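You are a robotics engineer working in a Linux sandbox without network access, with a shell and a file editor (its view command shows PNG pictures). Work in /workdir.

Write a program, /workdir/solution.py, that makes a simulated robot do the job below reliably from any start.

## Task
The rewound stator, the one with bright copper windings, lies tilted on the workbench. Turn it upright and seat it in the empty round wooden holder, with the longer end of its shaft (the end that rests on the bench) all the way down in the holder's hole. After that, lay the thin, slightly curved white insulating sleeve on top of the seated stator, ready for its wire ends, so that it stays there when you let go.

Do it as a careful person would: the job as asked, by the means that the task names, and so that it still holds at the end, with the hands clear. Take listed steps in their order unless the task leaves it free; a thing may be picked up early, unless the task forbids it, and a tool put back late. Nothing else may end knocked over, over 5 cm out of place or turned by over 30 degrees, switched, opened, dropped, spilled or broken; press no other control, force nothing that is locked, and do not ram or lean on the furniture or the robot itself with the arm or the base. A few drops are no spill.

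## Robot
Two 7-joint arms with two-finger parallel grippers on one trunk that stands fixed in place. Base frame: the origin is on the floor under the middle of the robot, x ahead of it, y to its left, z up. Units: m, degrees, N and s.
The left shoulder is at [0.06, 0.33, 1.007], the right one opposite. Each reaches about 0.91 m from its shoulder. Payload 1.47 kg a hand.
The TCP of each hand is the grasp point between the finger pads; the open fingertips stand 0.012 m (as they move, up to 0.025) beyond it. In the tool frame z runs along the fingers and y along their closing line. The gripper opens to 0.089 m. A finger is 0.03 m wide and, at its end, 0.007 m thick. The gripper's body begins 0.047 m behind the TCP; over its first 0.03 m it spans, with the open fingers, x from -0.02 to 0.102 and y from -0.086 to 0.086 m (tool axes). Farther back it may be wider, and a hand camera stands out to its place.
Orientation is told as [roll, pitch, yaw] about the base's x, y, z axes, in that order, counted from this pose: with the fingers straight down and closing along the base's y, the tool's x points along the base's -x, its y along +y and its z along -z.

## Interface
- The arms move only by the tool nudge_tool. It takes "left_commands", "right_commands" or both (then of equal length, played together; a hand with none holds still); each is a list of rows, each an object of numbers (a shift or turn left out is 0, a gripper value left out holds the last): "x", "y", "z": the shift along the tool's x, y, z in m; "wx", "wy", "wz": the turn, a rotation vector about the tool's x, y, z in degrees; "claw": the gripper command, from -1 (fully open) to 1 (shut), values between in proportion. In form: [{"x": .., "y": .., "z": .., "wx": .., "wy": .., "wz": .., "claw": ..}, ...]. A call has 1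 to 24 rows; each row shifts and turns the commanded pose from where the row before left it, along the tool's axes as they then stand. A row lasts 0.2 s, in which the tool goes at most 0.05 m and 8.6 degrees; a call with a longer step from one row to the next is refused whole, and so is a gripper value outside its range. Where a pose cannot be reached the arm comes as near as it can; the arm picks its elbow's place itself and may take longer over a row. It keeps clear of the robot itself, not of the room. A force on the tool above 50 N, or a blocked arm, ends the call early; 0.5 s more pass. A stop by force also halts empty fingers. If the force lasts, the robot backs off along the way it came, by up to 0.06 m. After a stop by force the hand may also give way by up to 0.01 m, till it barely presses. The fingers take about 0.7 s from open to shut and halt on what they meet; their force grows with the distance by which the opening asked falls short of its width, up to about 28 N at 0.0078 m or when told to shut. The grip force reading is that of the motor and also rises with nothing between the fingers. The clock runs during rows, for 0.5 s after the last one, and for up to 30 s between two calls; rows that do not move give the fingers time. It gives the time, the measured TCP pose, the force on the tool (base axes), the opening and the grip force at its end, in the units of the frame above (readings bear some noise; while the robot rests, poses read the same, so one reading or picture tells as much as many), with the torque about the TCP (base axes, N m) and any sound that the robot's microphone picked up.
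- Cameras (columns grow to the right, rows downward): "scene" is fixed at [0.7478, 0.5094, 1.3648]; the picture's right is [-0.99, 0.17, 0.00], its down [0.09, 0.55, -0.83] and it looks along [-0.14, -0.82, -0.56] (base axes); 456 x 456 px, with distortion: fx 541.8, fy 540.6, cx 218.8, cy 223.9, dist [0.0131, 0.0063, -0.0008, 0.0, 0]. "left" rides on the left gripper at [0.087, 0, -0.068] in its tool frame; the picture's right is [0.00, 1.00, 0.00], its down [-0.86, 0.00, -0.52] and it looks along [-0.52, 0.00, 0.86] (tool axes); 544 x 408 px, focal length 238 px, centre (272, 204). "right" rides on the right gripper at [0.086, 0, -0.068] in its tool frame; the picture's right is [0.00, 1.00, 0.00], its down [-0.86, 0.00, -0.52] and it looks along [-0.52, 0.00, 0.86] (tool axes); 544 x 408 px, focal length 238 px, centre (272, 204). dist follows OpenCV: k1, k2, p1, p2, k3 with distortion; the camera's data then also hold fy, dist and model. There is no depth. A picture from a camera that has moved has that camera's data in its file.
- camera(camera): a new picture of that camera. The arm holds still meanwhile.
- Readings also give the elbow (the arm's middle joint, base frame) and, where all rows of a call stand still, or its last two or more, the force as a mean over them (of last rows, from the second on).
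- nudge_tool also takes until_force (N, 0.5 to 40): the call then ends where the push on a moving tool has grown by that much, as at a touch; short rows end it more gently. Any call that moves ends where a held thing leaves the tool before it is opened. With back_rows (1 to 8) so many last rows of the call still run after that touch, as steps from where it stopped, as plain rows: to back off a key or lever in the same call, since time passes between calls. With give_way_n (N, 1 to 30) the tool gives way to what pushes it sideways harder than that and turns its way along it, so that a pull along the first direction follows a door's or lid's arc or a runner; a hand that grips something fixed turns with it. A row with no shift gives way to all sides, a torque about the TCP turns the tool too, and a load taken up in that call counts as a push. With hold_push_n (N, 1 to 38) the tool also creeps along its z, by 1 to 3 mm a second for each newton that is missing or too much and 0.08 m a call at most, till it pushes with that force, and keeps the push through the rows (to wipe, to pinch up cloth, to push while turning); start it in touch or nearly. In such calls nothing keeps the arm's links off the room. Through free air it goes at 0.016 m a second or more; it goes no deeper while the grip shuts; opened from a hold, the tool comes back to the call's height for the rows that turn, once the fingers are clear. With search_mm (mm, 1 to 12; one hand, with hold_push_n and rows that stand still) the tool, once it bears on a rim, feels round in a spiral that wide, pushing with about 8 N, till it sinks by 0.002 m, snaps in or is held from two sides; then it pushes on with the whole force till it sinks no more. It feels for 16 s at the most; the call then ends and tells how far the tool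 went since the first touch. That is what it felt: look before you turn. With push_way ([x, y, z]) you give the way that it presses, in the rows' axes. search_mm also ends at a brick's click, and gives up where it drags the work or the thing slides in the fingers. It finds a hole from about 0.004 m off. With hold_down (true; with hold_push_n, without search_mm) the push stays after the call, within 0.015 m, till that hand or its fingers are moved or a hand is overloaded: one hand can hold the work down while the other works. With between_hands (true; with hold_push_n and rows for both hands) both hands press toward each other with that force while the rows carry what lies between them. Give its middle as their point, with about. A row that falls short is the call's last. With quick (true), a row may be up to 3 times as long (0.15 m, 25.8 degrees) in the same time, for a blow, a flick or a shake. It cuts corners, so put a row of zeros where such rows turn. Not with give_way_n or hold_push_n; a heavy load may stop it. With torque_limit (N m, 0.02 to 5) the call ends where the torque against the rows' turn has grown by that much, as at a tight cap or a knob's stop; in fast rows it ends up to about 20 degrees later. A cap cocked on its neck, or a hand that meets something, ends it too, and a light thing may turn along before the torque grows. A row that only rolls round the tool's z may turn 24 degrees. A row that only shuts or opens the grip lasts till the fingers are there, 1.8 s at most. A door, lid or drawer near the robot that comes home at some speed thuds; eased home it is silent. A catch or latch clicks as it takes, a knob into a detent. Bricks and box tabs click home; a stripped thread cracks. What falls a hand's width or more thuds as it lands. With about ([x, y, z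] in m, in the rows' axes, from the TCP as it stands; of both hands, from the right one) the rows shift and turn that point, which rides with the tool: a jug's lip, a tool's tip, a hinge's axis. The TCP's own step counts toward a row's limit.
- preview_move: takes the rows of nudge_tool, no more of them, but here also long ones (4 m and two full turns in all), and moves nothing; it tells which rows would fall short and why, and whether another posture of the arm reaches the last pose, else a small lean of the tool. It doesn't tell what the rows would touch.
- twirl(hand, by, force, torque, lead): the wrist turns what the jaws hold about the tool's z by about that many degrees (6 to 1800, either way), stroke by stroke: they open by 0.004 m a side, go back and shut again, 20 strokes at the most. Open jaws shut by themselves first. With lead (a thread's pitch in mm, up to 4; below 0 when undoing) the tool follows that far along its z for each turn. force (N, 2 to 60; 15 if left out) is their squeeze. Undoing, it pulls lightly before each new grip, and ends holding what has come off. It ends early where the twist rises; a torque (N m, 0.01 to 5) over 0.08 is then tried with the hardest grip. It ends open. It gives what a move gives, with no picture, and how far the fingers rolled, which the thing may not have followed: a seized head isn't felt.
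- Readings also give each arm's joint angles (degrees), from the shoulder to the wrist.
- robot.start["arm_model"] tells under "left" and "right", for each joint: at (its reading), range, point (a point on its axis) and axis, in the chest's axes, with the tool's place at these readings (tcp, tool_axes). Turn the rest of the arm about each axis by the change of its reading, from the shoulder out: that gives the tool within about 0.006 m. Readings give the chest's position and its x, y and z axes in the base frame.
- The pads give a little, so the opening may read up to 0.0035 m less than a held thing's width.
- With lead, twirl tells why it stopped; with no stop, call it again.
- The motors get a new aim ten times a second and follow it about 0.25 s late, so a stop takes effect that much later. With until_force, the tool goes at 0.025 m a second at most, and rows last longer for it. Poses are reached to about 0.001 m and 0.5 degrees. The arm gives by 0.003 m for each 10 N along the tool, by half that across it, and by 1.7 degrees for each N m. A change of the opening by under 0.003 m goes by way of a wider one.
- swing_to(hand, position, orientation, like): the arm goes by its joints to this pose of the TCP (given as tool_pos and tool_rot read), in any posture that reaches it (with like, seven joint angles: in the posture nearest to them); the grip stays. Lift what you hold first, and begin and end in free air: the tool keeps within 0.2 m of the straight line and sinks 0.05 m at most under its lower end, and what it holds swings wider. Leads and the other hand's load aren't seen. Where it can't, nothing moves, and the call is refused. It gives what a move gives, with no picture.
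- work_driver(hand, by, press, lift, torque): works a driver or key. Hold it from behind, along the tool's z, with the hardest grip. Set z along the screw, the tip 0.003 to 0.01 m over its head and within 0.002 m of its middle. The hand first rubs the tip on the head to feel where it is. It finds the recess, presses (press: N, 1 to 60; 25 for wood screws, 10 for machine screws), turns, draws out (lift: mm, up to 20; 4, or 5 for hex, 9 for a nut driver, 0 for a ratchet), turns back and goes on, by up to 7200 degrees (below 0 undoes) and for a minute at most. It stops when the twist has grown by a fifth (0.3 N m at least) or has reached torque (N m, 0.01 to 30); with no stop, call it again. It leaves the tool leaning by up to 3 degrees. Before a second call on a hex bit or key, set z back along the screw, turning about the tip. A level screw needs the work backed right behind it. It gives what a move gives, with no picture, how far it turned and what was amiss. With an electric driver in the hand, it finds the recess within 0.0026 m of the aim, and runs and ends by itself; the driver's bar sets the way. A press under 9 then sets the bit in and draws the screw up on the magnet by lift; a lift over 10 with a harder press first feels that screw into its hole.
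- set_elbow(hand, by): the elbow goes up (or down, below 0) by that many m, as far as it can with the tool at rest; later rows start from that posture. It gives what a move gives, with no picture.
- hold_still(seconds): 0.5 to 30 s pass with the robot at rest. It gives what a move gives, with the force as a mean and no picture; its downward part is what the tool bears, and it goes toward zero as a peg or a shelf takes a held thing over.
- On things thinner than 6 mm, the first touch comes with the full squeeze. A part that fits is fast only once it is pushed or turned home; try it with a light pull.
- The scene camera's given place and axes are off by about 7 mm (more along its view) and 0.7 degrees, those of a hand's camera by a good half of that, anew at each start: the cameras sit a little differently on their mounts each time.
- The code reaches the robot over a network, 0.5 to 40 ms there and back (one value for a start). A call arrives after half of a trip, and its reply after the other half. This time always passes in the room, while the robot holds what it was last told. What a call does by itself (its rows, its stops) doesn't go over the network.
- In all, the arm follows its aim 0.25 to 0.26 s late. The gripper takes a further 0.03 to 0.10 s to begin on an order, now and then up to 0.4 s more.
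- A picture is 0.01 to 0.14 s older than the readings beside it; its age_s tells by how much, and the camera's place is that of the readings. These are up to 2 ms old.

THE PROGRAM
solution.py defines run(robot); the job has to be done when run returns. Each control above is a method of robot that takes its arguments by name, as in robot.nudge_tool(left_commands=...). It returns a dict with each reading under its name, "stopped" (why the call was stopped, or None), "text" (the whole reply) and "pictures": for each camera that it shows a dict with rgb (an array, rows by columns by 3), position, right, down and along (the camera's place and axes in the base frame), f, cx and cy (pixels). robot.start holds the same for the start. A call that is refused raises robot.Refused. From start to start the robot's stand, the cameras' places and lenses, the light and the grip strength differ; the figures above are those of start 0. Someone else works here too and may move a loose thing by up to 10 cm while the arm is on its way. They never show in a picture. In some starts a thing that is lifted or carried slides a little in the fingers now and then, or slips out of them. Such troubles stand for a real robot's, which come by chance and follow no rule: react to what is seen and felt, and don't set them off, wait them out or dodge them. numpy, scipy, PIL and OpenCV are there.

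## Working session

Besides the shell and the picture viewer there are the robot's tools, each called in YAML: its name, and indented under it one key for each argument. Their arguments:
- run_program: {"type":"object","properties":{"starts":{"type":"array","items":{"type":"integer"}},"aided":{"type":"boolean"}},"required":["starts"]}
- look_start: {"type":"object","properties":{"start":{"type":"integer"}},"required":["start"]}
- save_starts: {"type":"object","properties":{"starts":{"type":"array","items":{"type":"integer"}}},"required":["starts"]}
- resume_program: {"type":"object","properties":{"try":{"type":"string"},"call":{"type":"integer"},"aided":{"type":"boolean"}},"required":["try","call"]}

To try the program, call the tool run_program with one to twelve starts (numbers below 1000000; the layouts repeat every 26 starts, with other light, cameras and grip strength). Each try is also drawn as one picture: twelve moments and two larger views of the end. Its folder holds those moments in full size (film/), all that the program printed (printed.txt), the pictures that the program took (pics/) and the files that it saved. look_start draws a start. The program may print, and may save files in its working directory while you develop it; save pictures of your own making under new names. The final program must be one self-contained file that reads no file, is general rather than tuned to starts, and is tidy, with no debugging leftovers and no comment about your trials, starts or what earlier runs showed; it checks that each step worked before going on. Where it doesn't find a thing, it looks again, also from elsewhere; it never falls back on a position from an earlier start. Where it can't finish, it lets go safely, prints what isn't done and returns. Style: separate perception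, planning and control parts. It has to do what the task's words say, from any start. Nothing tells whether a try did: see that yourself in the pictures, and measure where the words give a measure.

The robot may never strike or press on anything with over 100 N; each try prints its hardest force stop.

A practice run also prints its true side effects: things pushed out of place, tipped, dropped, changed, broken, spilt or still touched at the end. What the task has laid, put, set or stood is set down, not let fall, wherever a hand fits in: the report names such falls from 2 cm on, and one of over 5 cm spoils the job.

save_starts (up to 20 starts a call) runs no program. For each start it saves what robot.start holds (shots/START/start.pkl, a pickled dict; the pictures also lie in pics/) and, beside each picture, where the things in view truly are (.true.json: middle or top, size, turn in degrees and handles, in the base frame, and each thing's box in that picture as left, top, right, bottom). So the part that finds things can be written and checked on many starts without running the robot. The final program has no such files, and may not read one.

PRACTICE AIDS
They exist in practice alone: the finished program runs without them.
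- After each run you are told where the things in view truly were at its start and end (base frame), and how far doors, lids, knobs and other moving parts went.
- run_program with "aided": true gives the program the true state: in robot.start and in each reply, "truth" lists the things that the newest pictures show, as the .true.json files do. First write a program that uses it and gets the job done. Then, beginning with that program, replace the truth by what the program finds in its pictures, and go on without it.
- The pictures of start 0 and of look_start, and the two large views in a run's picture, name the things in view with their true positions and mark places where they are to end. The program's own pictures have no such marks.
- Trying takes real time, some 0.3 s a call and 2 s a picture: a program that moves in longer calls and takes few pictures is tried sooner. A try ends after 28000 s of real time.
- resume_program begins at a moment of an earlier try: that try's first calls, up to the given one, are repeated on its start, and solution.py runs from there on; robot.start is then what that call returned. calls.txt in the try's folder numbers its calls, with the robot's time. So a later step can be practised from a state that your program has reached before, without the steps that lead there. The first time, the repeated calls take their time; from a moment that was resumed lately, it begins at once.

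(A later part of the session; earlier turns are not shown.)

View /workdir/view/scenes0.png

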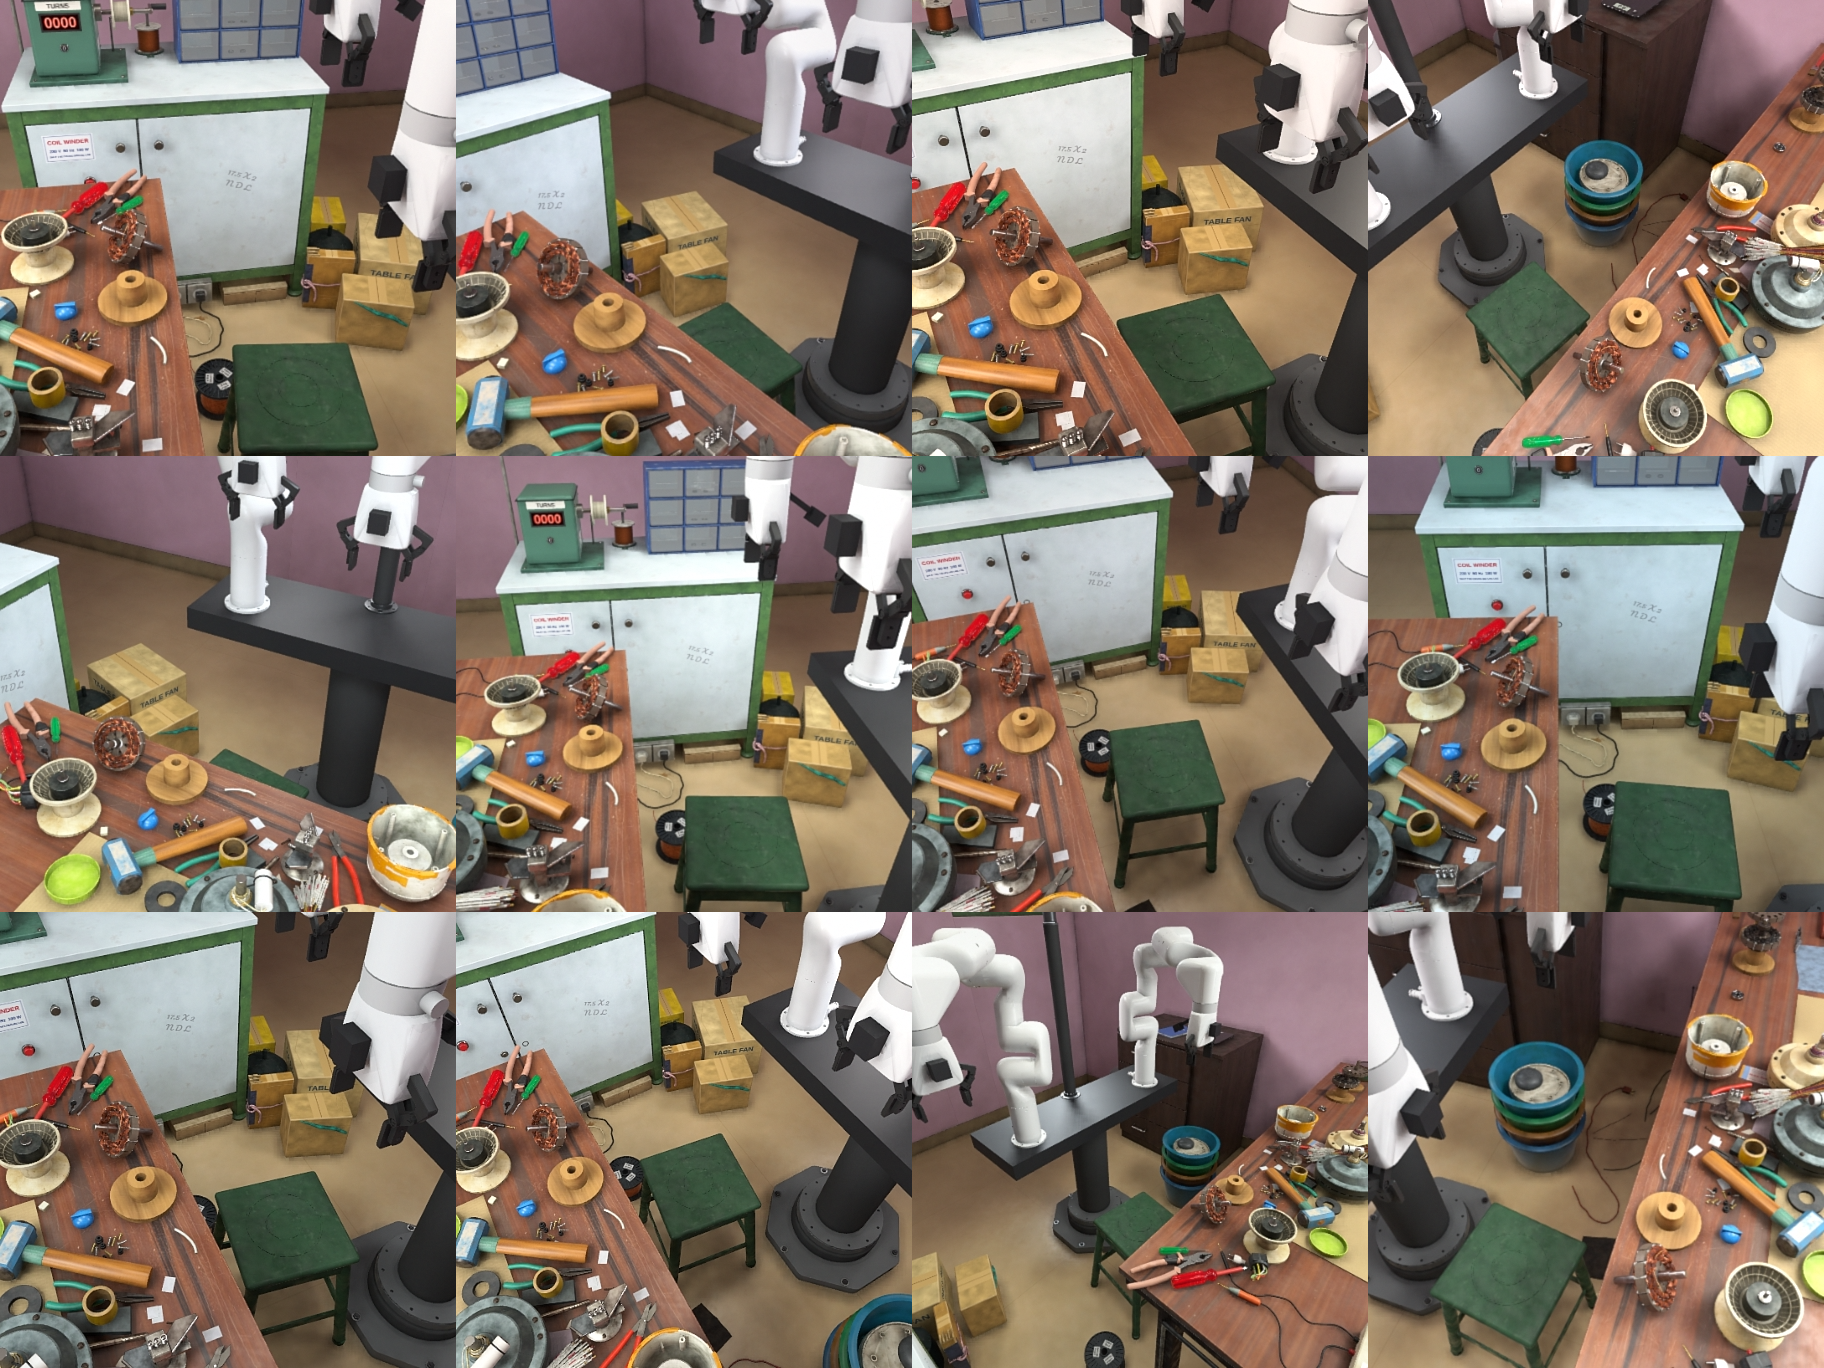

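View /workdir/view/scenes1.png

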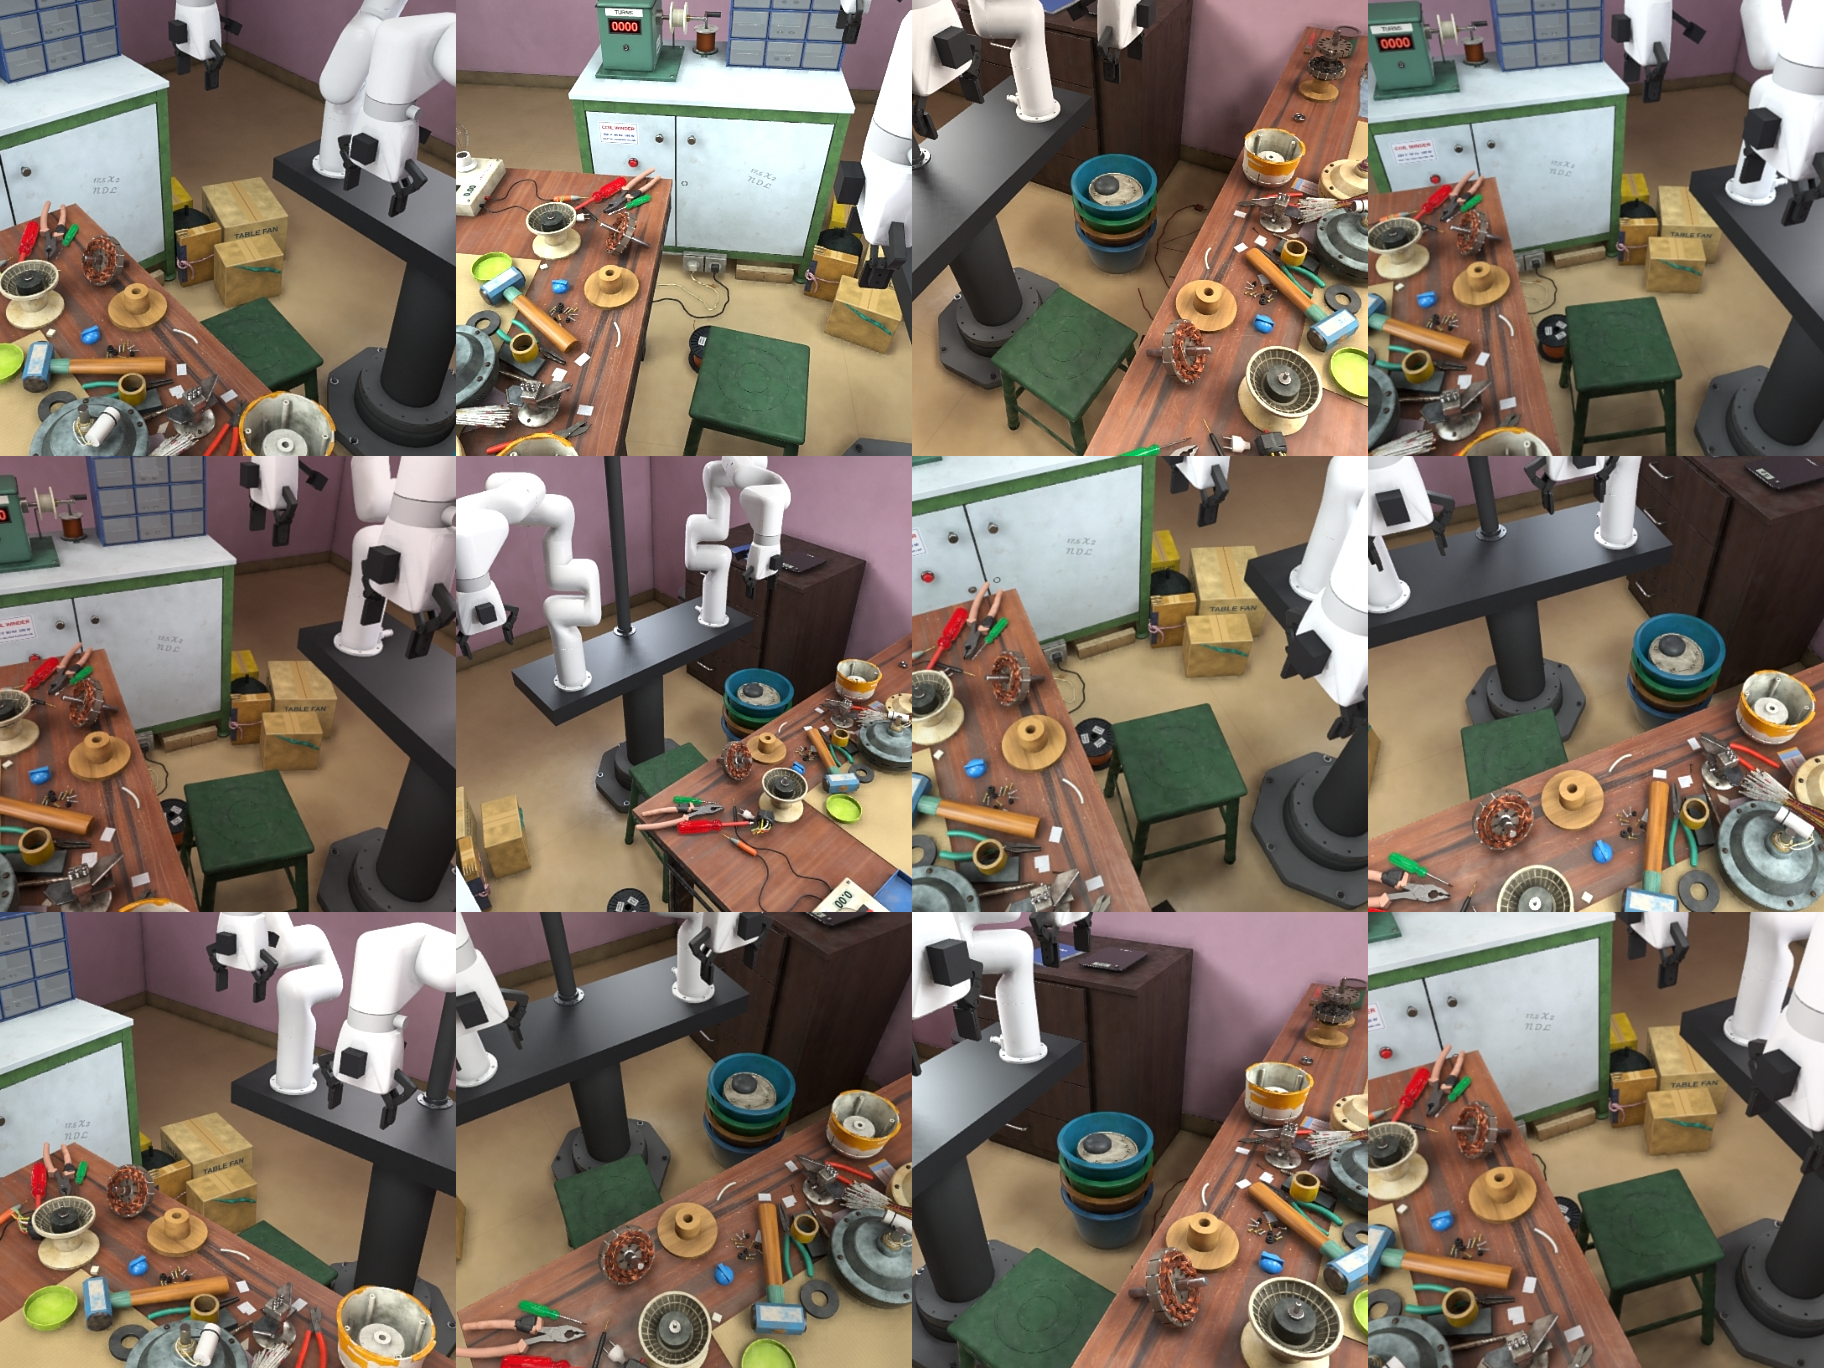

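```bash
cd /workdir; cat > dev/zoom.py <<'E'
import pickle, json, numpy as np, cv2, glob
tiles=[]
for s in [0,1,2,11,14,19,21,22,24,25,26,39]:
    st=pickle.load(open(f'shots/{s}/start.pkl','rb'))
    th={t['name']:t for t in json.load(open(f'shots/{s}/pics/000_scene.true.json'))['things']}
    b=th['rewound stator']['box']; cx,cy=(b[0]+b[2])//2,(b[1]+b[3])//2
    im=cv2.copyMakeBorder(st['pictures']['scene']['rgb'],60,60,60,60,0)
    tiles.append(cv2.resize(im[cy+10:cy+110,cx+10:cx+110],(450,450),interpolation=cv2.INTER_CUBIC))
g=np.vstack([np.hstack(tiles[r*4:r*4+4]) for r in range(3)])
cv2.imwrite('view/zoom.png',g[...,::-1])
E
python3 dev/zoom.py; cat shots/0/pics/000_right.true.json; echo; cat shots/19/pics/000_scene.true.json
```

```text
{"time_s": 0.0, "things": [{"name": "rewound stator", "centre": [0.768, -0.284, 0.799], "size": [0.1, 0.1, 0.122], "yaw": 98.0, "tilt": 56, "foot_top_z": [0.723, 0.875], "box": [245, 254, 290, 311]}, {"name": "right stator holder hole", "top": [0.775, -0.16, 0.766], "size": [0.015, 0.015], "yaw": -90.0}, {"name": "curved glass sleeve", "centre": [0.739, -0.051, 0.762], "corners": [[0.751, -0.076, 0.763], [0.736, -0.023, 0.762], [0.736, -0.023, 0.762], [0.751, -0.076, 0.763]], "top_z": 0.763}, {"name": "slot paper", "centre": [0.762, 0.101, 0.76], "size": [0.024, 0.016, 0.0], "yaw": -2.0, "tilt": 0, "foot_top_z": [0.76, 0.76], "box": [426, 264, 437, 272]}, {"name": "paper press lever", "centre": [0.806, 0.1, 0.813], "handles": [[0.789, 0.091, 0.816]], "moves": "turns", "axis": [0.0, -1.0, 0.0], "pivot": [0.827, 0.107, 0.814], "now": -0.0, "shut_open": [0.0, 31.0], "box": [431, 292, 446, 307]}, {"name": "slot paper", "centre": [0.791, 0.008, 0.76], "size": [0.024, 0.016, 0.0], "yaw": -122.0, "tilt": 0, "foot_top_z": [0.76, 0.76]}, {"name":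 "taped mixer shell", "centre": [0.78, 0.251, 0.805], "size": [0.128, 0.125, 0.09], "yaw": -90.0, "tilt": 0, "foot_top_z": [0.76, 0.85], "box": [471, 261, 544, 327]}, {"name": "slot paper", "centre": [0.822, 0.044, 0.76], "size": [0.024, 0.016, 0.0], "yaw": -102.0, "tilt": 0, "foot_top_z": [0.76, 0.76]}, {"name": "slot paper press", "centre": [0.841, 0.107, 0.793], "size": [0.066, 0.085, 0.066], "yaw": -90.0, "tilt": 0, "foot_top_z": [0.76, 0.826], "box": [414, 281, 448, 323]}, {"name": "slot paper", "centre": [0.826, 0.039, 0.761], "size": [0.017, 0.016, 0.0], "yaw": -102.0, "tilt": 0, "foot_top_z": [0.76, 0.761]}, {"name": "red wire stripper", "centre": [0.809, 0.17, 0.765], "size": [0.149, 0.02, 0.01], "yaw": -142.0, "tilt": 0, "foot_top_z": [0.76, 0.77], "box": [441, 267, 465, 301]}, {"name": "wooden stator holder", "centre": [0.775, -0.16, 0.785], "size": [0.11, 0.11, 0.05], "yaw": -90.0, "tilt": 0, "foot_top_z": [0.76, 0.81], "box": [296, 255, 344, 295]}, {"name": "red wire stripper handle", "centre": [0.83, 0.159, 0.764], "moves": "turns", "axis": [0.0, 0.0, 1.0], "pivot": [0.777, 0.144, 0.765], "now": 0.0, "shut_open": [10.0, -14.0], "box": [443, 263, 450, 306]}]}
{"time_s": 0.0, "things": [{"name": "rewound stator", "centre": [0.768, -0.234, 0.799], "size": [0.1, 0.1, 0.122], "yaw": 98.0, "tilt": 56, "foot_top_z": [0.723, 0.875], "box": [104, 332, 166, 394]}, {"name": "right stator holder hole", "top": [0.775, -0.11, 0.766], "size": [0.015, 0.015], "yaw": -90.0}, {"name": "curved glass sleeve", "centre": [0.739, -0.001, 0.762], "corners": [[0.751, -0.026, 0.763], [0.736, 0.027, 0.762], [0.736, 0.027, 0.762], [0.751, -0.026, 0.763]], "top_z": 0.763, "box": [241, 298, 263, 317]}]}
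```

View /workdir/view/zoom.png

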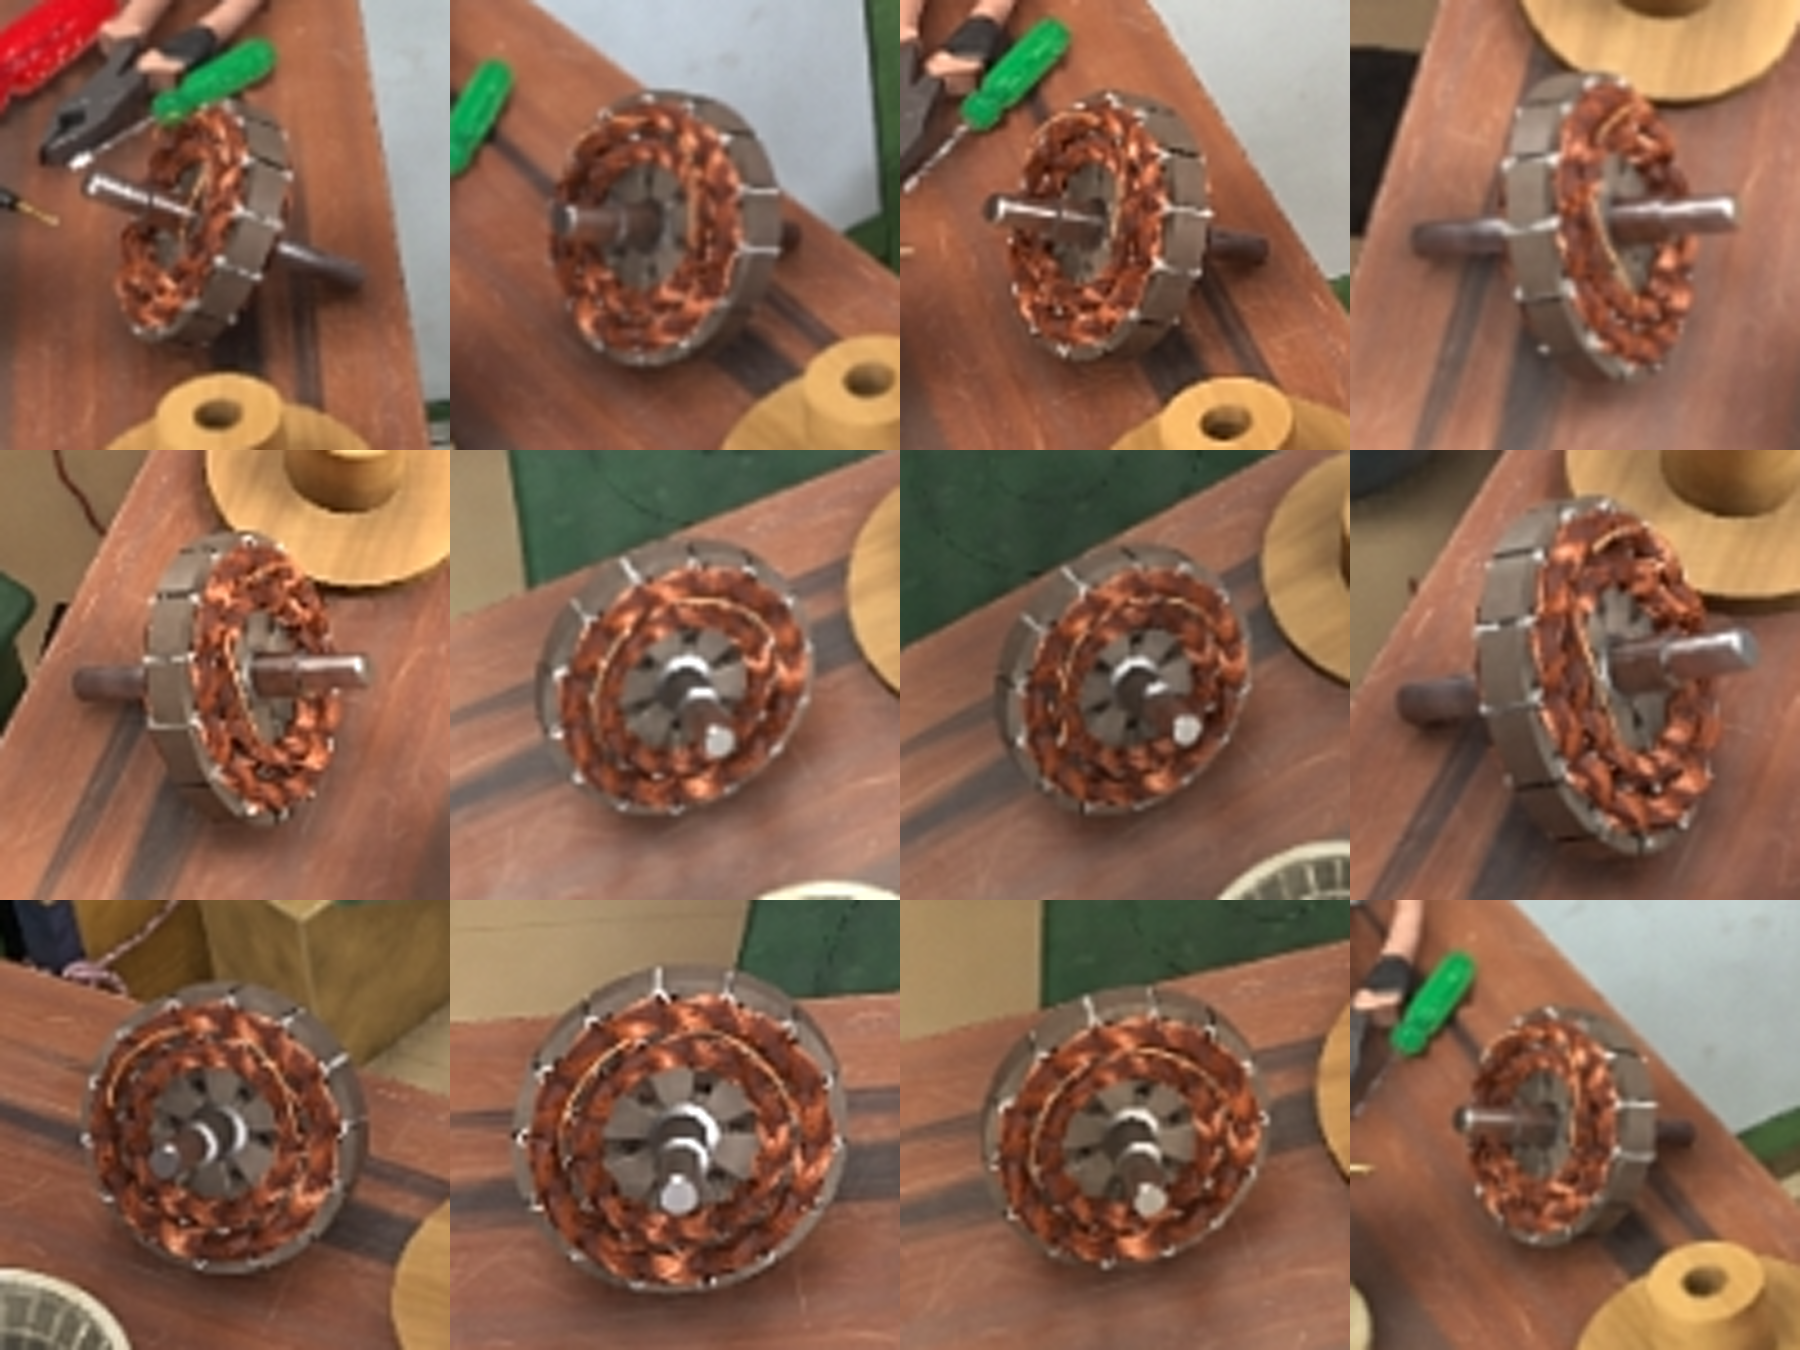

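```bash
cd /workdir; cat > dev/base.py <<'E'
import numpy as np, cv2, pickle, time, os
from scipy.spatial.transform import Rotation as Rot
from scipy.optimize import least_squares

DOWN = np.diag([-1.0, 1.0, -1.0])
def unit(v):
    v = np.asarray(v, float); return v / np.linalg.norm(v)
def rot(axis, deg):
    return Rot.from_rotvec(unit(axis) * np.radians(deg)).as_matrix()
def from_rpy(rpy):
    return Rot.from_euler('xyz', rpy, degrees=True).as_matrix() @ DOWN
def to_rpy(R):
    return Rot.from_matrix(R @ DOWN).as_euler('xyz', degrees=True)
def leaning(head, lean, spin=0):
    """camera on far/top side; tool leans outward along heading"""
    return rot([0,0,1], head) @ rot([0,1,0], -lean) @ rot([0,0,1], 180+spin) @ DOWN

class Kin:
    def __init__(s, start, hand):
        m = start['arm_model'][hand]
        s.q0 = np.array(m['at']); s.rng = np.array(m['range'])
        C = np.array(start['chest axes']).T; c = np.array(start['chest position'])
        s.pt = np.array(m['point']) @ C.T + c
        s.ax = np.array([unit(a) for a in m['axis']]) @ C.T
        s.p0 = C @ np.array(m['tcp']) + c
        s.R0 = C @ np.array(m['tool_axes']).T
    def fk(s, q):
        R = np.eye(3); t = np.zeros(3); pts=[]; axs=[]
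        for i in range(7):
            pts.append(R @ s.pt[i] + t); axs.append(R @ s.ax[i])
            Q = Rot.from_rotvec(s.ax[i] * np.radians(q[i] - s.q0[i])).as_matrix()
            t = t + R @ (s.pt[i] - Q @ s.pt[i]); R = R @ Q
        return R @ s.p0 + t, R @ s.R0, np.array(pts), np.array(axs)
    def ik(s, p, R, q):
        q = np.array(q, float)
        for it in range(100):
            pp, RR, pts, axs = s.fk(q)
            e = np.r_[p - pp, 0.25 * Rot.from_matrix(R @ RR.T).as_rotvec()]
            if np.linalg.norm(e) < 2e-4: break
            J = np.vstack([np.cross(axs, pp - pts).T, 0.25 * axs.T])
            dq = np.degrees(J.T @ np.linalg.solve(J @ J.T + 1e-4 * np.eye(6), e))
            q = np.clip(q + dq * min(1, 10 / np.abs(dq).max()), s.rng[:,0] + 3, s.rng[:,1] - 3)
        return q, np.linalg.norm(e)

class Arm:
    def __init__(s, robot, hand):
        s.r = robot; s.h = hand; s.last = robot.start
    def pose(s):
        return np.array(s.last[s.h + '_tool_pos']), from_rpy(s.last[s.h + '_tool_rot'])
    def call(s, rows, **k):
        s.last = s.r.nudge_tool(**{s.h + '_commands': rows}, **k); return s.last
    def rows(s, p, R, step=0.04, turn=7.0):
        p0, R0 = s.pose()
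        w = Rot.from_matrix(R0.T @ R).as_rotvec()
        n = max(1, int(np.ceil(max(np.linalg.norm(p - p0) / step, np.degrees(np.linalg.norm(w)) / turn))))
        out = []
        for i in range(n):
            Ri = R0 @ Rot.from_rotvec(w * i / n).as_matrix()
            d = Ri.T @ (p - p0) / n; wd = np.degrees(w) / n
            out.append(dict(x=float(d[0]), y=float(d[1]), z=float(d[2]), wx=float(wd[0]), wy=float(wd[1]), wz=float(wd[2])))
        return out
    def move(s, p, R, step=0.04, turn=7.0, **k):
        rows = s.rows(np.array(p), R, step, turn)
        for i in range(0, len(rows), 24):
            r = s.call(rows[i:i+24], **k)
            if r['stopped']: break
        return r
    def swing(s, p, R, like=None):
        k = {} if like is None else dict(like=[float(x) for x in like])
        s.last = s.r.swing_to(hand=s.h, position=[float(x) for x in p], orientation=[float(x) for x in to_rpy(R)], **k); return s.last
    def grip(s, c):
        return s.call([dict(claw=c)])
CAM = np.array([0.086, 0, -0.068]); ALONG = unit([-0.517, 0, 0.856])
def view_pose(target, R, dist):
    return np.array(target) - dist * R @ ALONG - R @ CAM
def short(r):
    return ' | '.join(l for l in r['text'].split('\n') if not l.startswith(('left_', 'chest')))
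E
cat > dev/reach.py <<'E'
import sys; sys.path.insert(0,'dev')
from base import *
st=pickle.load(open('shots/0/start.pkl','rb'))
k=Kin(st,'right')
c=np.array([0.768,-0.284,0.799]); a=rot([0,0,1],8)@rot([0,1,0],56)@[0,0,1]
for lean in [0,5,10,15,20,25,30]:
    R=leaning(8,lean)
    q,e=k.ik(c+0.045*a,R,[10,40,0,120,0,60,10])
    R2=leaning(8,lean+56)
    q2,e2=k.ik(np.array([0.775,-0.16,0.88]),R2,q)
    print(lean,q.round(),round(e,4),q2.round(),round(e2,4))
for lean in [0,5,10,15,20,25,30,35]:
    print(lean,[ (q.round(),round(e,4)) for q,e in [k.ik(np.array([0.739,-0.0,0.765]),leaning(h,lean),[10,40,0,120,0,60,10]) for h in (15,)]])
E
python3 dev/reach.py
```

```text
0 [ 4. 76. -0. 20.  0. 82. -4.] 0.0195 [ 13. 115.  -6.   0.  -6. 150.   4.] 0.7557
5 [ 4. 75.  0. 23.  0. 77. -4.] 0.0023 [ 13. 115.  -7.   0.  -8. 150.   4.] 0.7751
10 [ 3. 61.  1. 50. -0. 59. -4.] 0.0001 [ 25.  47. -12. 105.   8. -36.   5.] 0.0
15 [ 3. 55.  1. 63. -0. 48. -5.] 0.0 [ 23.  49.  -9. 104.  10. -44.   2.] 0.0
20 [ 2. 51.  2. 72.  0. 37. -5.] 0.0 [ 21.  53.  -5. 103.  11. -51.  -0.] 0.0
25 [ 2. 49.  3. 79.  0. 28. -5.] 0.0 [ 18.  56.  -2. 100.  10. -57.  -2.] 0.0
30 [ 1. 47.  4. 85.  0. 19. -6.] 0.0 [ 16.  60.   1.  97.  10. -63.  -4.] 0.0
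0 [(array([26., 81.,  0., 20., -0., 77., 11.]), np.float64(0.0237))]
5 [(array([26., 82., -1., 20., -0., 73., 11.]), np.float64(0.008))]
10 [(array([25., 70.,  3., 44., -6., 57., 14.]), np.float64(0.0001))]
15 [(array([25., 63.,  2., 58., -7., 45., 16.]), np.float64(0.0002))]
20 [(array([26., 59.,  1., 67., -9., 34., 18.]), np.float64(0.0))]
25 [(array([ 27.,  57.,  -1.,  74., -10.,  25.,  20.]), np.float64(0.0))]
30 [(array([ 29.,  55.,  -4.,  79., -11.,  16.,  23.]), np.float64(0.0001))]
35 [(array([ 32.,  55.,  -8.,  84., -12.,   8.,  26.]), np.float64(0.0))]
```

```bash
cd /workdir; cat > dev/e1.py <<'E'
def run(robot):
    print(os.getcwd(), os.path.exists('/workdir/dev/base.py'), [m for m in dir(robot) if not m.startswith('_')])
    A = Arm(robot, 'right'); K = Kin(robot.start, 'right')
    T = {t['name']: t for t in robot.start['truth']}
    c = np.array(T['rewound stator']['centre']); h = np.array(T['right stator holder hole']['top']); sl = np.array(T['curved glass sleeve']['centre'])
    log = []
    def snap(name):
        r = robot.camera(camera='right'); A.last = r
        log.append((name, r)); print(name, list(r['pictures']), [ (t['name'], t.get('centre')) for t in r.get('truth', []) if t['name'] in ('rewound stator','curved glass sleeve','wooden stator holder')])
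    R = leaning(8, 31); p = view_pose(h, R, 0.36)
    q, e = K.ik(p, R, [10, 40, 0, 120, 0, 60, 10]); print(q, e)
    r = A.swing(p, R, q); print(r['text']); print(r.keys())
    snap('over')
    for name, tgt, R, d in [('st_top', c, leaning(8, 31), 0.21), ('st_far', c, leaning(8, 15), 0.21), ('st_near', c, leaning(8, 60), 0.22),
                         ('st_s1', c, leaning(8, 25, 60), 0.22), ('st_s2', c, leaning(8, 25, -60), 0.22),
                         ('st_s3', c, leaning(8, 20, 100), 0.22),
                         ('h_top', h + [0,0,0.044], leaning(8, 31), 0.18), ('h_near', h + [0,0,0.044], leaning(8, 65), 0.2),
                         ('sl_top', sl, leaning(15, 31), 0.2), ('sl_close', sl, leaning(15, 20), 0.15)]:
        p = view_pose(tgt, R, d)
        p0, R0 = A.pose()
        r = A.move(p, R); print(short(r), p, list(r['pictures']))
        snap(name)
    pickle.dump(log, open('log.pkl', 'wb'))
E
cat dev/base.py dev/e1.py > solution.py
```

```text
(no output)
```

run_program:
  starts: [0]
  aided: true

```text
start 0: the program crashed; ended at 4 s after 2 calls; force stops 0; side effects: none; picture: runs/003_start0/film.png
truly, at the start (base frame, m): rewound stator middle [0.768, -0.284, 0.799], turned 98.0 degrees; right stator holder hole top [0.775, -0.16, 0.766], turned -90.0 degrees; curved glass sleeve middle [0.739, -0.051, 0.762]; slot paper middle [0.762, 0.101, 0.76], turned -2.0 degrees; paper press lever middle [0.806, 0.1, 0.813], turned to -0.0 degrees (shut 0.0, open 31.0); slot paper middle [0.791, 0.008, 0.76], turned -122.0 degrees; taped mixer shell middle [0.78, 0.251, 0.805], turned -90.0 degrees; slot paper middle [0.822, 0.044, 0.76], turned -102.0 degrees; slot paper press middle [0.841, 0.107, 0.793], turned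 -90.0 degrees; slot paper middle [0.826, 0.039, 0.761], turned -102.0 degrees; red wire stripper middle [0.809, 0.17, 0.765], turned -142.0 degrees; wooden stator holder middle [0.775, -0.16, 0.785], turned -90.0 degrees; red wire stripper handle middle [0.83, 0.159, 0.764], turned to 0.0 degrees (shut 10.0, open -14.0)
truly, at the end (base frame, m): rewound stator middle [0.768, -0.284, 0.799], turned 98.0 degrees; right stator holder hole top [0.775, -0.16, 0.766], turned -90.0 degrees; curved glass sleeve middle [0.739, -0.051, 0.762]; wooden stator holder middle [0.775, -0.16, 0.785], turned -90.0 degrees; fan stand spindle middle [0.927, -0.279, 0.844], turned to -0.0 degrees (shut 0.0, open 360.0); steel screw middle [0.834, -0.086, 0.762], turned -172.0 degrees; brass screw middle [0.845, -0.093, 0.762], turned 55.0 degrees; blue mixer knob middle [0.879, -0.152, 0.77], turned -2.0 degrees; steel screw middle [0.834, -0.076, 0.762], turned 154.0 degrees; steel screw middle [0.852, -0.095, 0.762], turned 60.0 degrees; small rubber foot middle [0.841, -0.071, 0.764], turned -90.0 degrees; large rubber foot middle [0.865, -0.105, 0.764], turned -90.0 degrees; medium rubber foot middle [0.863, -0.092, 0.764], turned -90.0 degrees; brass screw middle [0.859, -0.076, 0.762], turned -61.0 degrees; brass screw middle [0.878, -0.094, 0.762], turned 57.0 degrees; steel screw middle [0.874, -0.087, 0.762], turned 72.0 degrees
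truly, parts that move: paper press lever turns from 0 (shut) to 31 (open) degrees: -0 at the start, -0 to -0 on the way, -0 at the end; red wire stripper handle turns from 10 (shut) to -14 (open) degrees: 0 at the start, 0 to 0 on the way, 0 at the end; fan stand spindle turns from 0 (shut) to 360 (open) degrees: -0 at the start, -0 to -0 on the way, -0 at the end
/workdir/runs/003_start0 True ['Refused', 'start']
[13.51106576 22.36810294  0.98265586 90.49891281 -6.08839843 36.44382401
 10.22312636] 3.0985010297497625e-05
time_s: 3.7
left_tool_pos: [0.4586, 0.0625, 0.9914]
left_tool_rot: [0.0, 0.0, 0.0]
left_contact_force: [-1.1, -0.9, 0.1]
left_torque: [0.02, -0.02, 0.01]
left_grip_width: 0.0889
left_grip_force: 0.0
left_joint angles: [28.2, 1.1, 5.7, 111.6, -0.2, 67.3, -146.0]
left_elbow: [0.111, 0.2988, 1.2989]
right_tool_pos: [0.7375, -0.1652, 1.0233]
right_tool_rot: [-0.2, 30.8, -172.0]
right_contact_force: [0.1, -0.5, 0.2]
right_torque: [-0.01, 0.0, 0.01]
right_grip_width: 0.0886
right_grip_force: 0.0
right_joint angles: [13.6, 22.4, 0.9, 90.3, -5.7, 36.7, 9.9]
right_elbow: [0.2168, -0.2935, 1.2588]
chest position: [-0.0, 0.0001, 1.0071]
chest axes: [[1.0, 0.0, 0.0001], [0.0, 1.0, 0.0], [-0.0001, 0.0, 1.0]]
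dict_keys(['stopped', 'text', 'time_s', 'left_tool_pos', 'left_tool_rot', 'left_contact_force', 'left_torque', 'left_grip_width', 'left_grip_force', 'left_joint angles', 'left_elbow', 'right_tool_pos', 'right_tool_rot', 'right_contact_force', 'right_torque', 'right_grip_width', 'right_grip_force', 'right_joint angles', 'right_elbow', 'chest position', 'chest axes', 'truth', 'pictures'])
over ['right'] [('rewound stator', [0.768, -0.284, 0.799]), ('curved glass sleeve', [0.739, -0.051, 0.762]), ('wooden stator holder', [0.775, -0.16, 0.785])]
Traceback (most recent call last):
  File "solution.py", line 97, in run
    p0, R0 = A.pose()
             ~~~~~~^^
  File "solution.py", line 49, in pose
    return np.array(s.last[s.h + '_tool_pos']), from_rpy(s.last[s.h + '_tool_rot'])
                    ~~~~~~^^^^^^^^^^^^^^^^^^^
KeyError: 'right_tool_pos'
```

```bash
cd /workdir; sed -i "s/r = robot.camera(camera='right'); A.last = r/r = robot.camera(camera='right'); r['arm'] = {k: v for k, v in A.last.items() if k != 'pictures'}/" dev/e1.py; cat dev/base.py dev/e1.py > solution.py
```

```text
(no output)
```

run_program:
  starts: [0]
  aided: true

```text
start 0: the program ran to its end; ended at 32 s after 22 calls; force stops 0; side effects: none; picture: runs/004_start0/film.png
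truly, at the start (base frame, m): rewound stator middle [0.768, -0.284, 0.799], turned 98.0 degrees; right stator holder hole top [0.775, -0.16, 0.766], turned -90.0 degrees; curved glass sleeve middle [0.739, -0.051, 0.762]; slot paper middle [0.762, 0.101, 0.76], turned -2.0 degrees; paper press lever middle [0.806, 0.1, 0.813], turned to -0.0 degrees (shut 0.0, open 31.0); slot paper middle [0.791, 0.008, 0.76], turned -122.0 degrees; taped mixer shell middle [0.78, 0.251, 0.805], turned -90.0 degrees; slot paper middle [0.822, 0.044, 0.76], turned -102.0 degrees; slot paper press middle [0.841, 0.107, 0.793], turned -90.0 degrees; slot paper middle [0.826, 0.039, 0.761], turned -102.0 degrees; red wire stripper middle [0.809, 0.17, 0.765], turned -142.0 degrees; wooden stator holder middle [0.775, -0.16, 0.785], turned -90.0 degrees; red wire stripper handle middle [0.83, 0.159, 0.764], turned to 0.0 degrees (shut 10.0, open -14.0)
truly, at the end (base frame, m): rewound stator middle [0.768, -0.284, 0.799], turned 98.0 degrees; right stator holder hole top [0.775, -0.16, 0.766], turned -90.0 degrees; curved glass sleeve middle [0.739, -0.051, 0.762]; slot paper middle [0.791, 0.008, 0.76], turned -122.0 degrees; wooden stator holder middle [0.775, -0.16, 0.785], turned -90.0 degrees; steel screw middle [0.834, -0.076, 0.762], turned 154.0 degrees; steel screw middle [0.834, -0.086, 0.762], turned -172.0 degrees; brass screw middle [0.834, -0.098, 0.762], turned 57.0 degrees; small rubber foot middle [0.841, -0.071, 0.764], turned -90.0 degrees; brass screw middle [0.845, -0.093, 0.762], turned 55.0 degrees; slot paper middle [0.854, -0.051, 0.76], turned -52.0 degrees; steel screw middle [0.852, -0.095, 0.762], turned 60.0 degrees; brass screw middle [0.859, -0.076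, 0.762], turned -61.0 degrees; slot paper middle [0.826, 0.039, 0.761], turned -102.0 degrees; slot paper middle [0.822, 0.044, 0.76], turned -102.0 degrees; medium rubber foot middle [0.863, -0.092, 0.764], turned -90.0 degrees
truly, parts that move: paper press lever turns from 0 (shut) to 31 (open) degrees: -0 at the start, -0 to -0 on the way, -0 at the end; red wire stripper handle turns from 10 (shut) to -14 (open) degrees: 0 at the start, 0 to 0 on the way, 0 at the end; fan stand spindle turns from 0 (shut) to 360 (open) degrees: -0 at the start, -0 to -0 on the way, -0 at the end; combination pliers handle turns from -1 (shut) to 28 (open) degrees: -0 at the start, -0 to -0 on the way, -0 at the end; speed switch stem turns from 0 (shut) to 135 (open) degrees: 0 at the start, 0 to 0 on the way, 0 at the end
0.284, 0.799]), ('curved glass sleeve', [0.739, -0.051, 0.762]), ('wooden stator holder', [0.775, -0.16, 0.785])]
time_s: 25.7 | right_tool_pos: [0.7386, -0.1661, 0.887] | right_tool_rot: [0.5, 31.2, -171.7] | right_contact_force: [0.3, -0.1, -0.1] | right_torque: [0.03, -0.03, 0.02] | right_grip_width: 0.0886 | right_grip_force: 0.0 | right_joint angles: [3.6, 32.3, 11.0, 99.0, -24.3, 19.4, 24.0] | right_elbow: [0.2589, -0.3087, 1.2285] | right joints allow a turn about the tool's z of: [200.0, -220.0] [ 0.73708968 -0.16532795  0.88741888] []
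h_top ['right'] [('rewound stator', [0.768, -0.284, 0.799]), ('curved glass sleeve', [0.739, -0.051, 0.762]), ('wooden stator holder', [0.775, -0.16, 0.785])]
time_s: 27.5 | right_tool_pos: [0.6893, -0.1728, 0.8691] | right_tool_rot: [-0.4, 64.8, -172.1] | right_contact_force: [0.1, 0.5, 0.0] | right_torque: [0.0, 0.03, 0.01] | right_grip_width: 0.0886 | right_grip_force: 0.1 | right_joint angles: [58.2, 51.5, -52.7, 125.5, -10.6, -47.1, 46.5] | right_elbow: [0.2259, -0.1406, 1.1652] | right joints allow a turn about the tool's z of: [300.0, -310.0] [ 0.68966265 -0.17199338  0.86938188] []
h_near ['right'] [('rewound stator', [0.768, -0.284, 0.799]), ('curved glass sleeve', [0.739, -0.051, 0.762]), ('wooden stator holder', [0.775, -0.16, 0.785])]
time_s: 29.8 | right_tool_pos: [0.7016, -0.0609, 0.8599] | right_tool_rot: [0.1, 31.3, -165.1] | right_contact_force: [-0.5, 0.4, 0.3] | right_torque: [-0.01, 0.0, 0.01] | right_grip_width: 0.0886 | right_grip_force: 0.1 | right_joint angles: [11.9, 34.9, 11.6, 99.4, -32.4, 17.3, 33.3] | right_elbow: [0.2627, -0.2776, 1.2185] | right joints allow a turn about the tool's z of: [200.0, -230.0] [ 0.70206568 -0.06089652  0.85941883] []
sl_top ['right'] [('rewound stator', [0.768, -0.284, 0.799]), ('curved glass sleeve', [0.739, -0.051, 0.762]), ('wooden stator holder', [0.775, -0.16, 0.785])]
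time_s: 31.6 | right_tool_pos: [0.7116, -0.0578, 0.8184] | right_tool_rot: [0.0, 20.0, -165.2] | right_contact_force: [-0.1, 0.9, -0.3] | right_torque: [-0.04, 0.0, 0.0] | right_grip_width: 0.0886 | right_grip_force: 0.0 | right_joint angles: [9.7, 44.7, 17.0, 85.8, -25.5, 32.9, 24.5] | right_elbow: [0.2944, -0.2749, 1.1802] | right joints allow a turn about the tool's z of: [190.0, -220.0] [ 0.7113757  -0.05840191  0.81586552] []
sl_close ['right'] [('rewound stator', [0.768, -0.284, 0.799]), ('curved glass sleeve', [0.739, -0.051, 0.762]), ('wooden stator holder', [0.775, -0.16, 0.785])]
```

```bash
cd /workdir; ls runs/004_start0 runs/004_start0/pics | head -60; cat runs/004_start0/calls.txt | cut -c1-200 | head -8; cat > dev/sheet.py <<'E'
import sys, cv2, numpy as np, glob
def sheet(ims, cols, out, scale=1):
    h=max(i.shape[0] for i in ims); w=max(i.shape[1] for i in ims)
    ims=[cv2.copyMakeBorder(i,0,h-i.shape[0],0,w-i.shape[1],0) for i in ims]
    while len(ims)%cols: ims.append(np.zeros_like(ims[0]))
    g=np.vstack([np.hstack(ims[r:r+cols]) for r in range(0,len(ims),cols)])
    cv2.imwrite(out,cv2.resize(g,None,fx=scale,fy=scale,interpolation=cv2.INTER_CUBIC if scale>1 else cv2.INTER_AREA))
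if __name__=='__main__':
    fs=sys.argv[3:]
    ims=[cv2.imread(f) for f in fs]
    for i,f in zip(ims,fs): cv2.putText(i,f.split('/')[-1],(3,14),0,0.45,(0,255,255),1)
    sheet(ims,int(sys.argv[1]),'view/sheet.png',float(sys.argv[2]))
E
python3 dev/sheet.py 3 1 runs/004_start0/pics/*right.png
```

```text
runs/004_start0:
calls.txt
film
film.png
log.pkl
pics
printed.txt
solution.py

runs/004_start0/pics:
000_left.json
000_left.png
000_right.json
000_right.png
000_scene.json
000_scene.png
002_right.json
002_right.png
005_right.json
005_right.png
007_right.json
007_right.png
009_right.json
009_right.png
012_right.json
012_right.png
014_right.json
014_right.png
017_right.json
017_right.png
019_right.json
019_right.png
022_right.json
022_right.png
024_right.json
024_right.png
026_right.json
026_right.png
1 3.7 s swing_to
2 3.7 s camera
3 6.0 s nudge_tool
4 6.1 s camera
5 8.0 s nudge_tool
6 8.0 s camera
7 10.1 s nudge_tool
8 10.2 s camera
```

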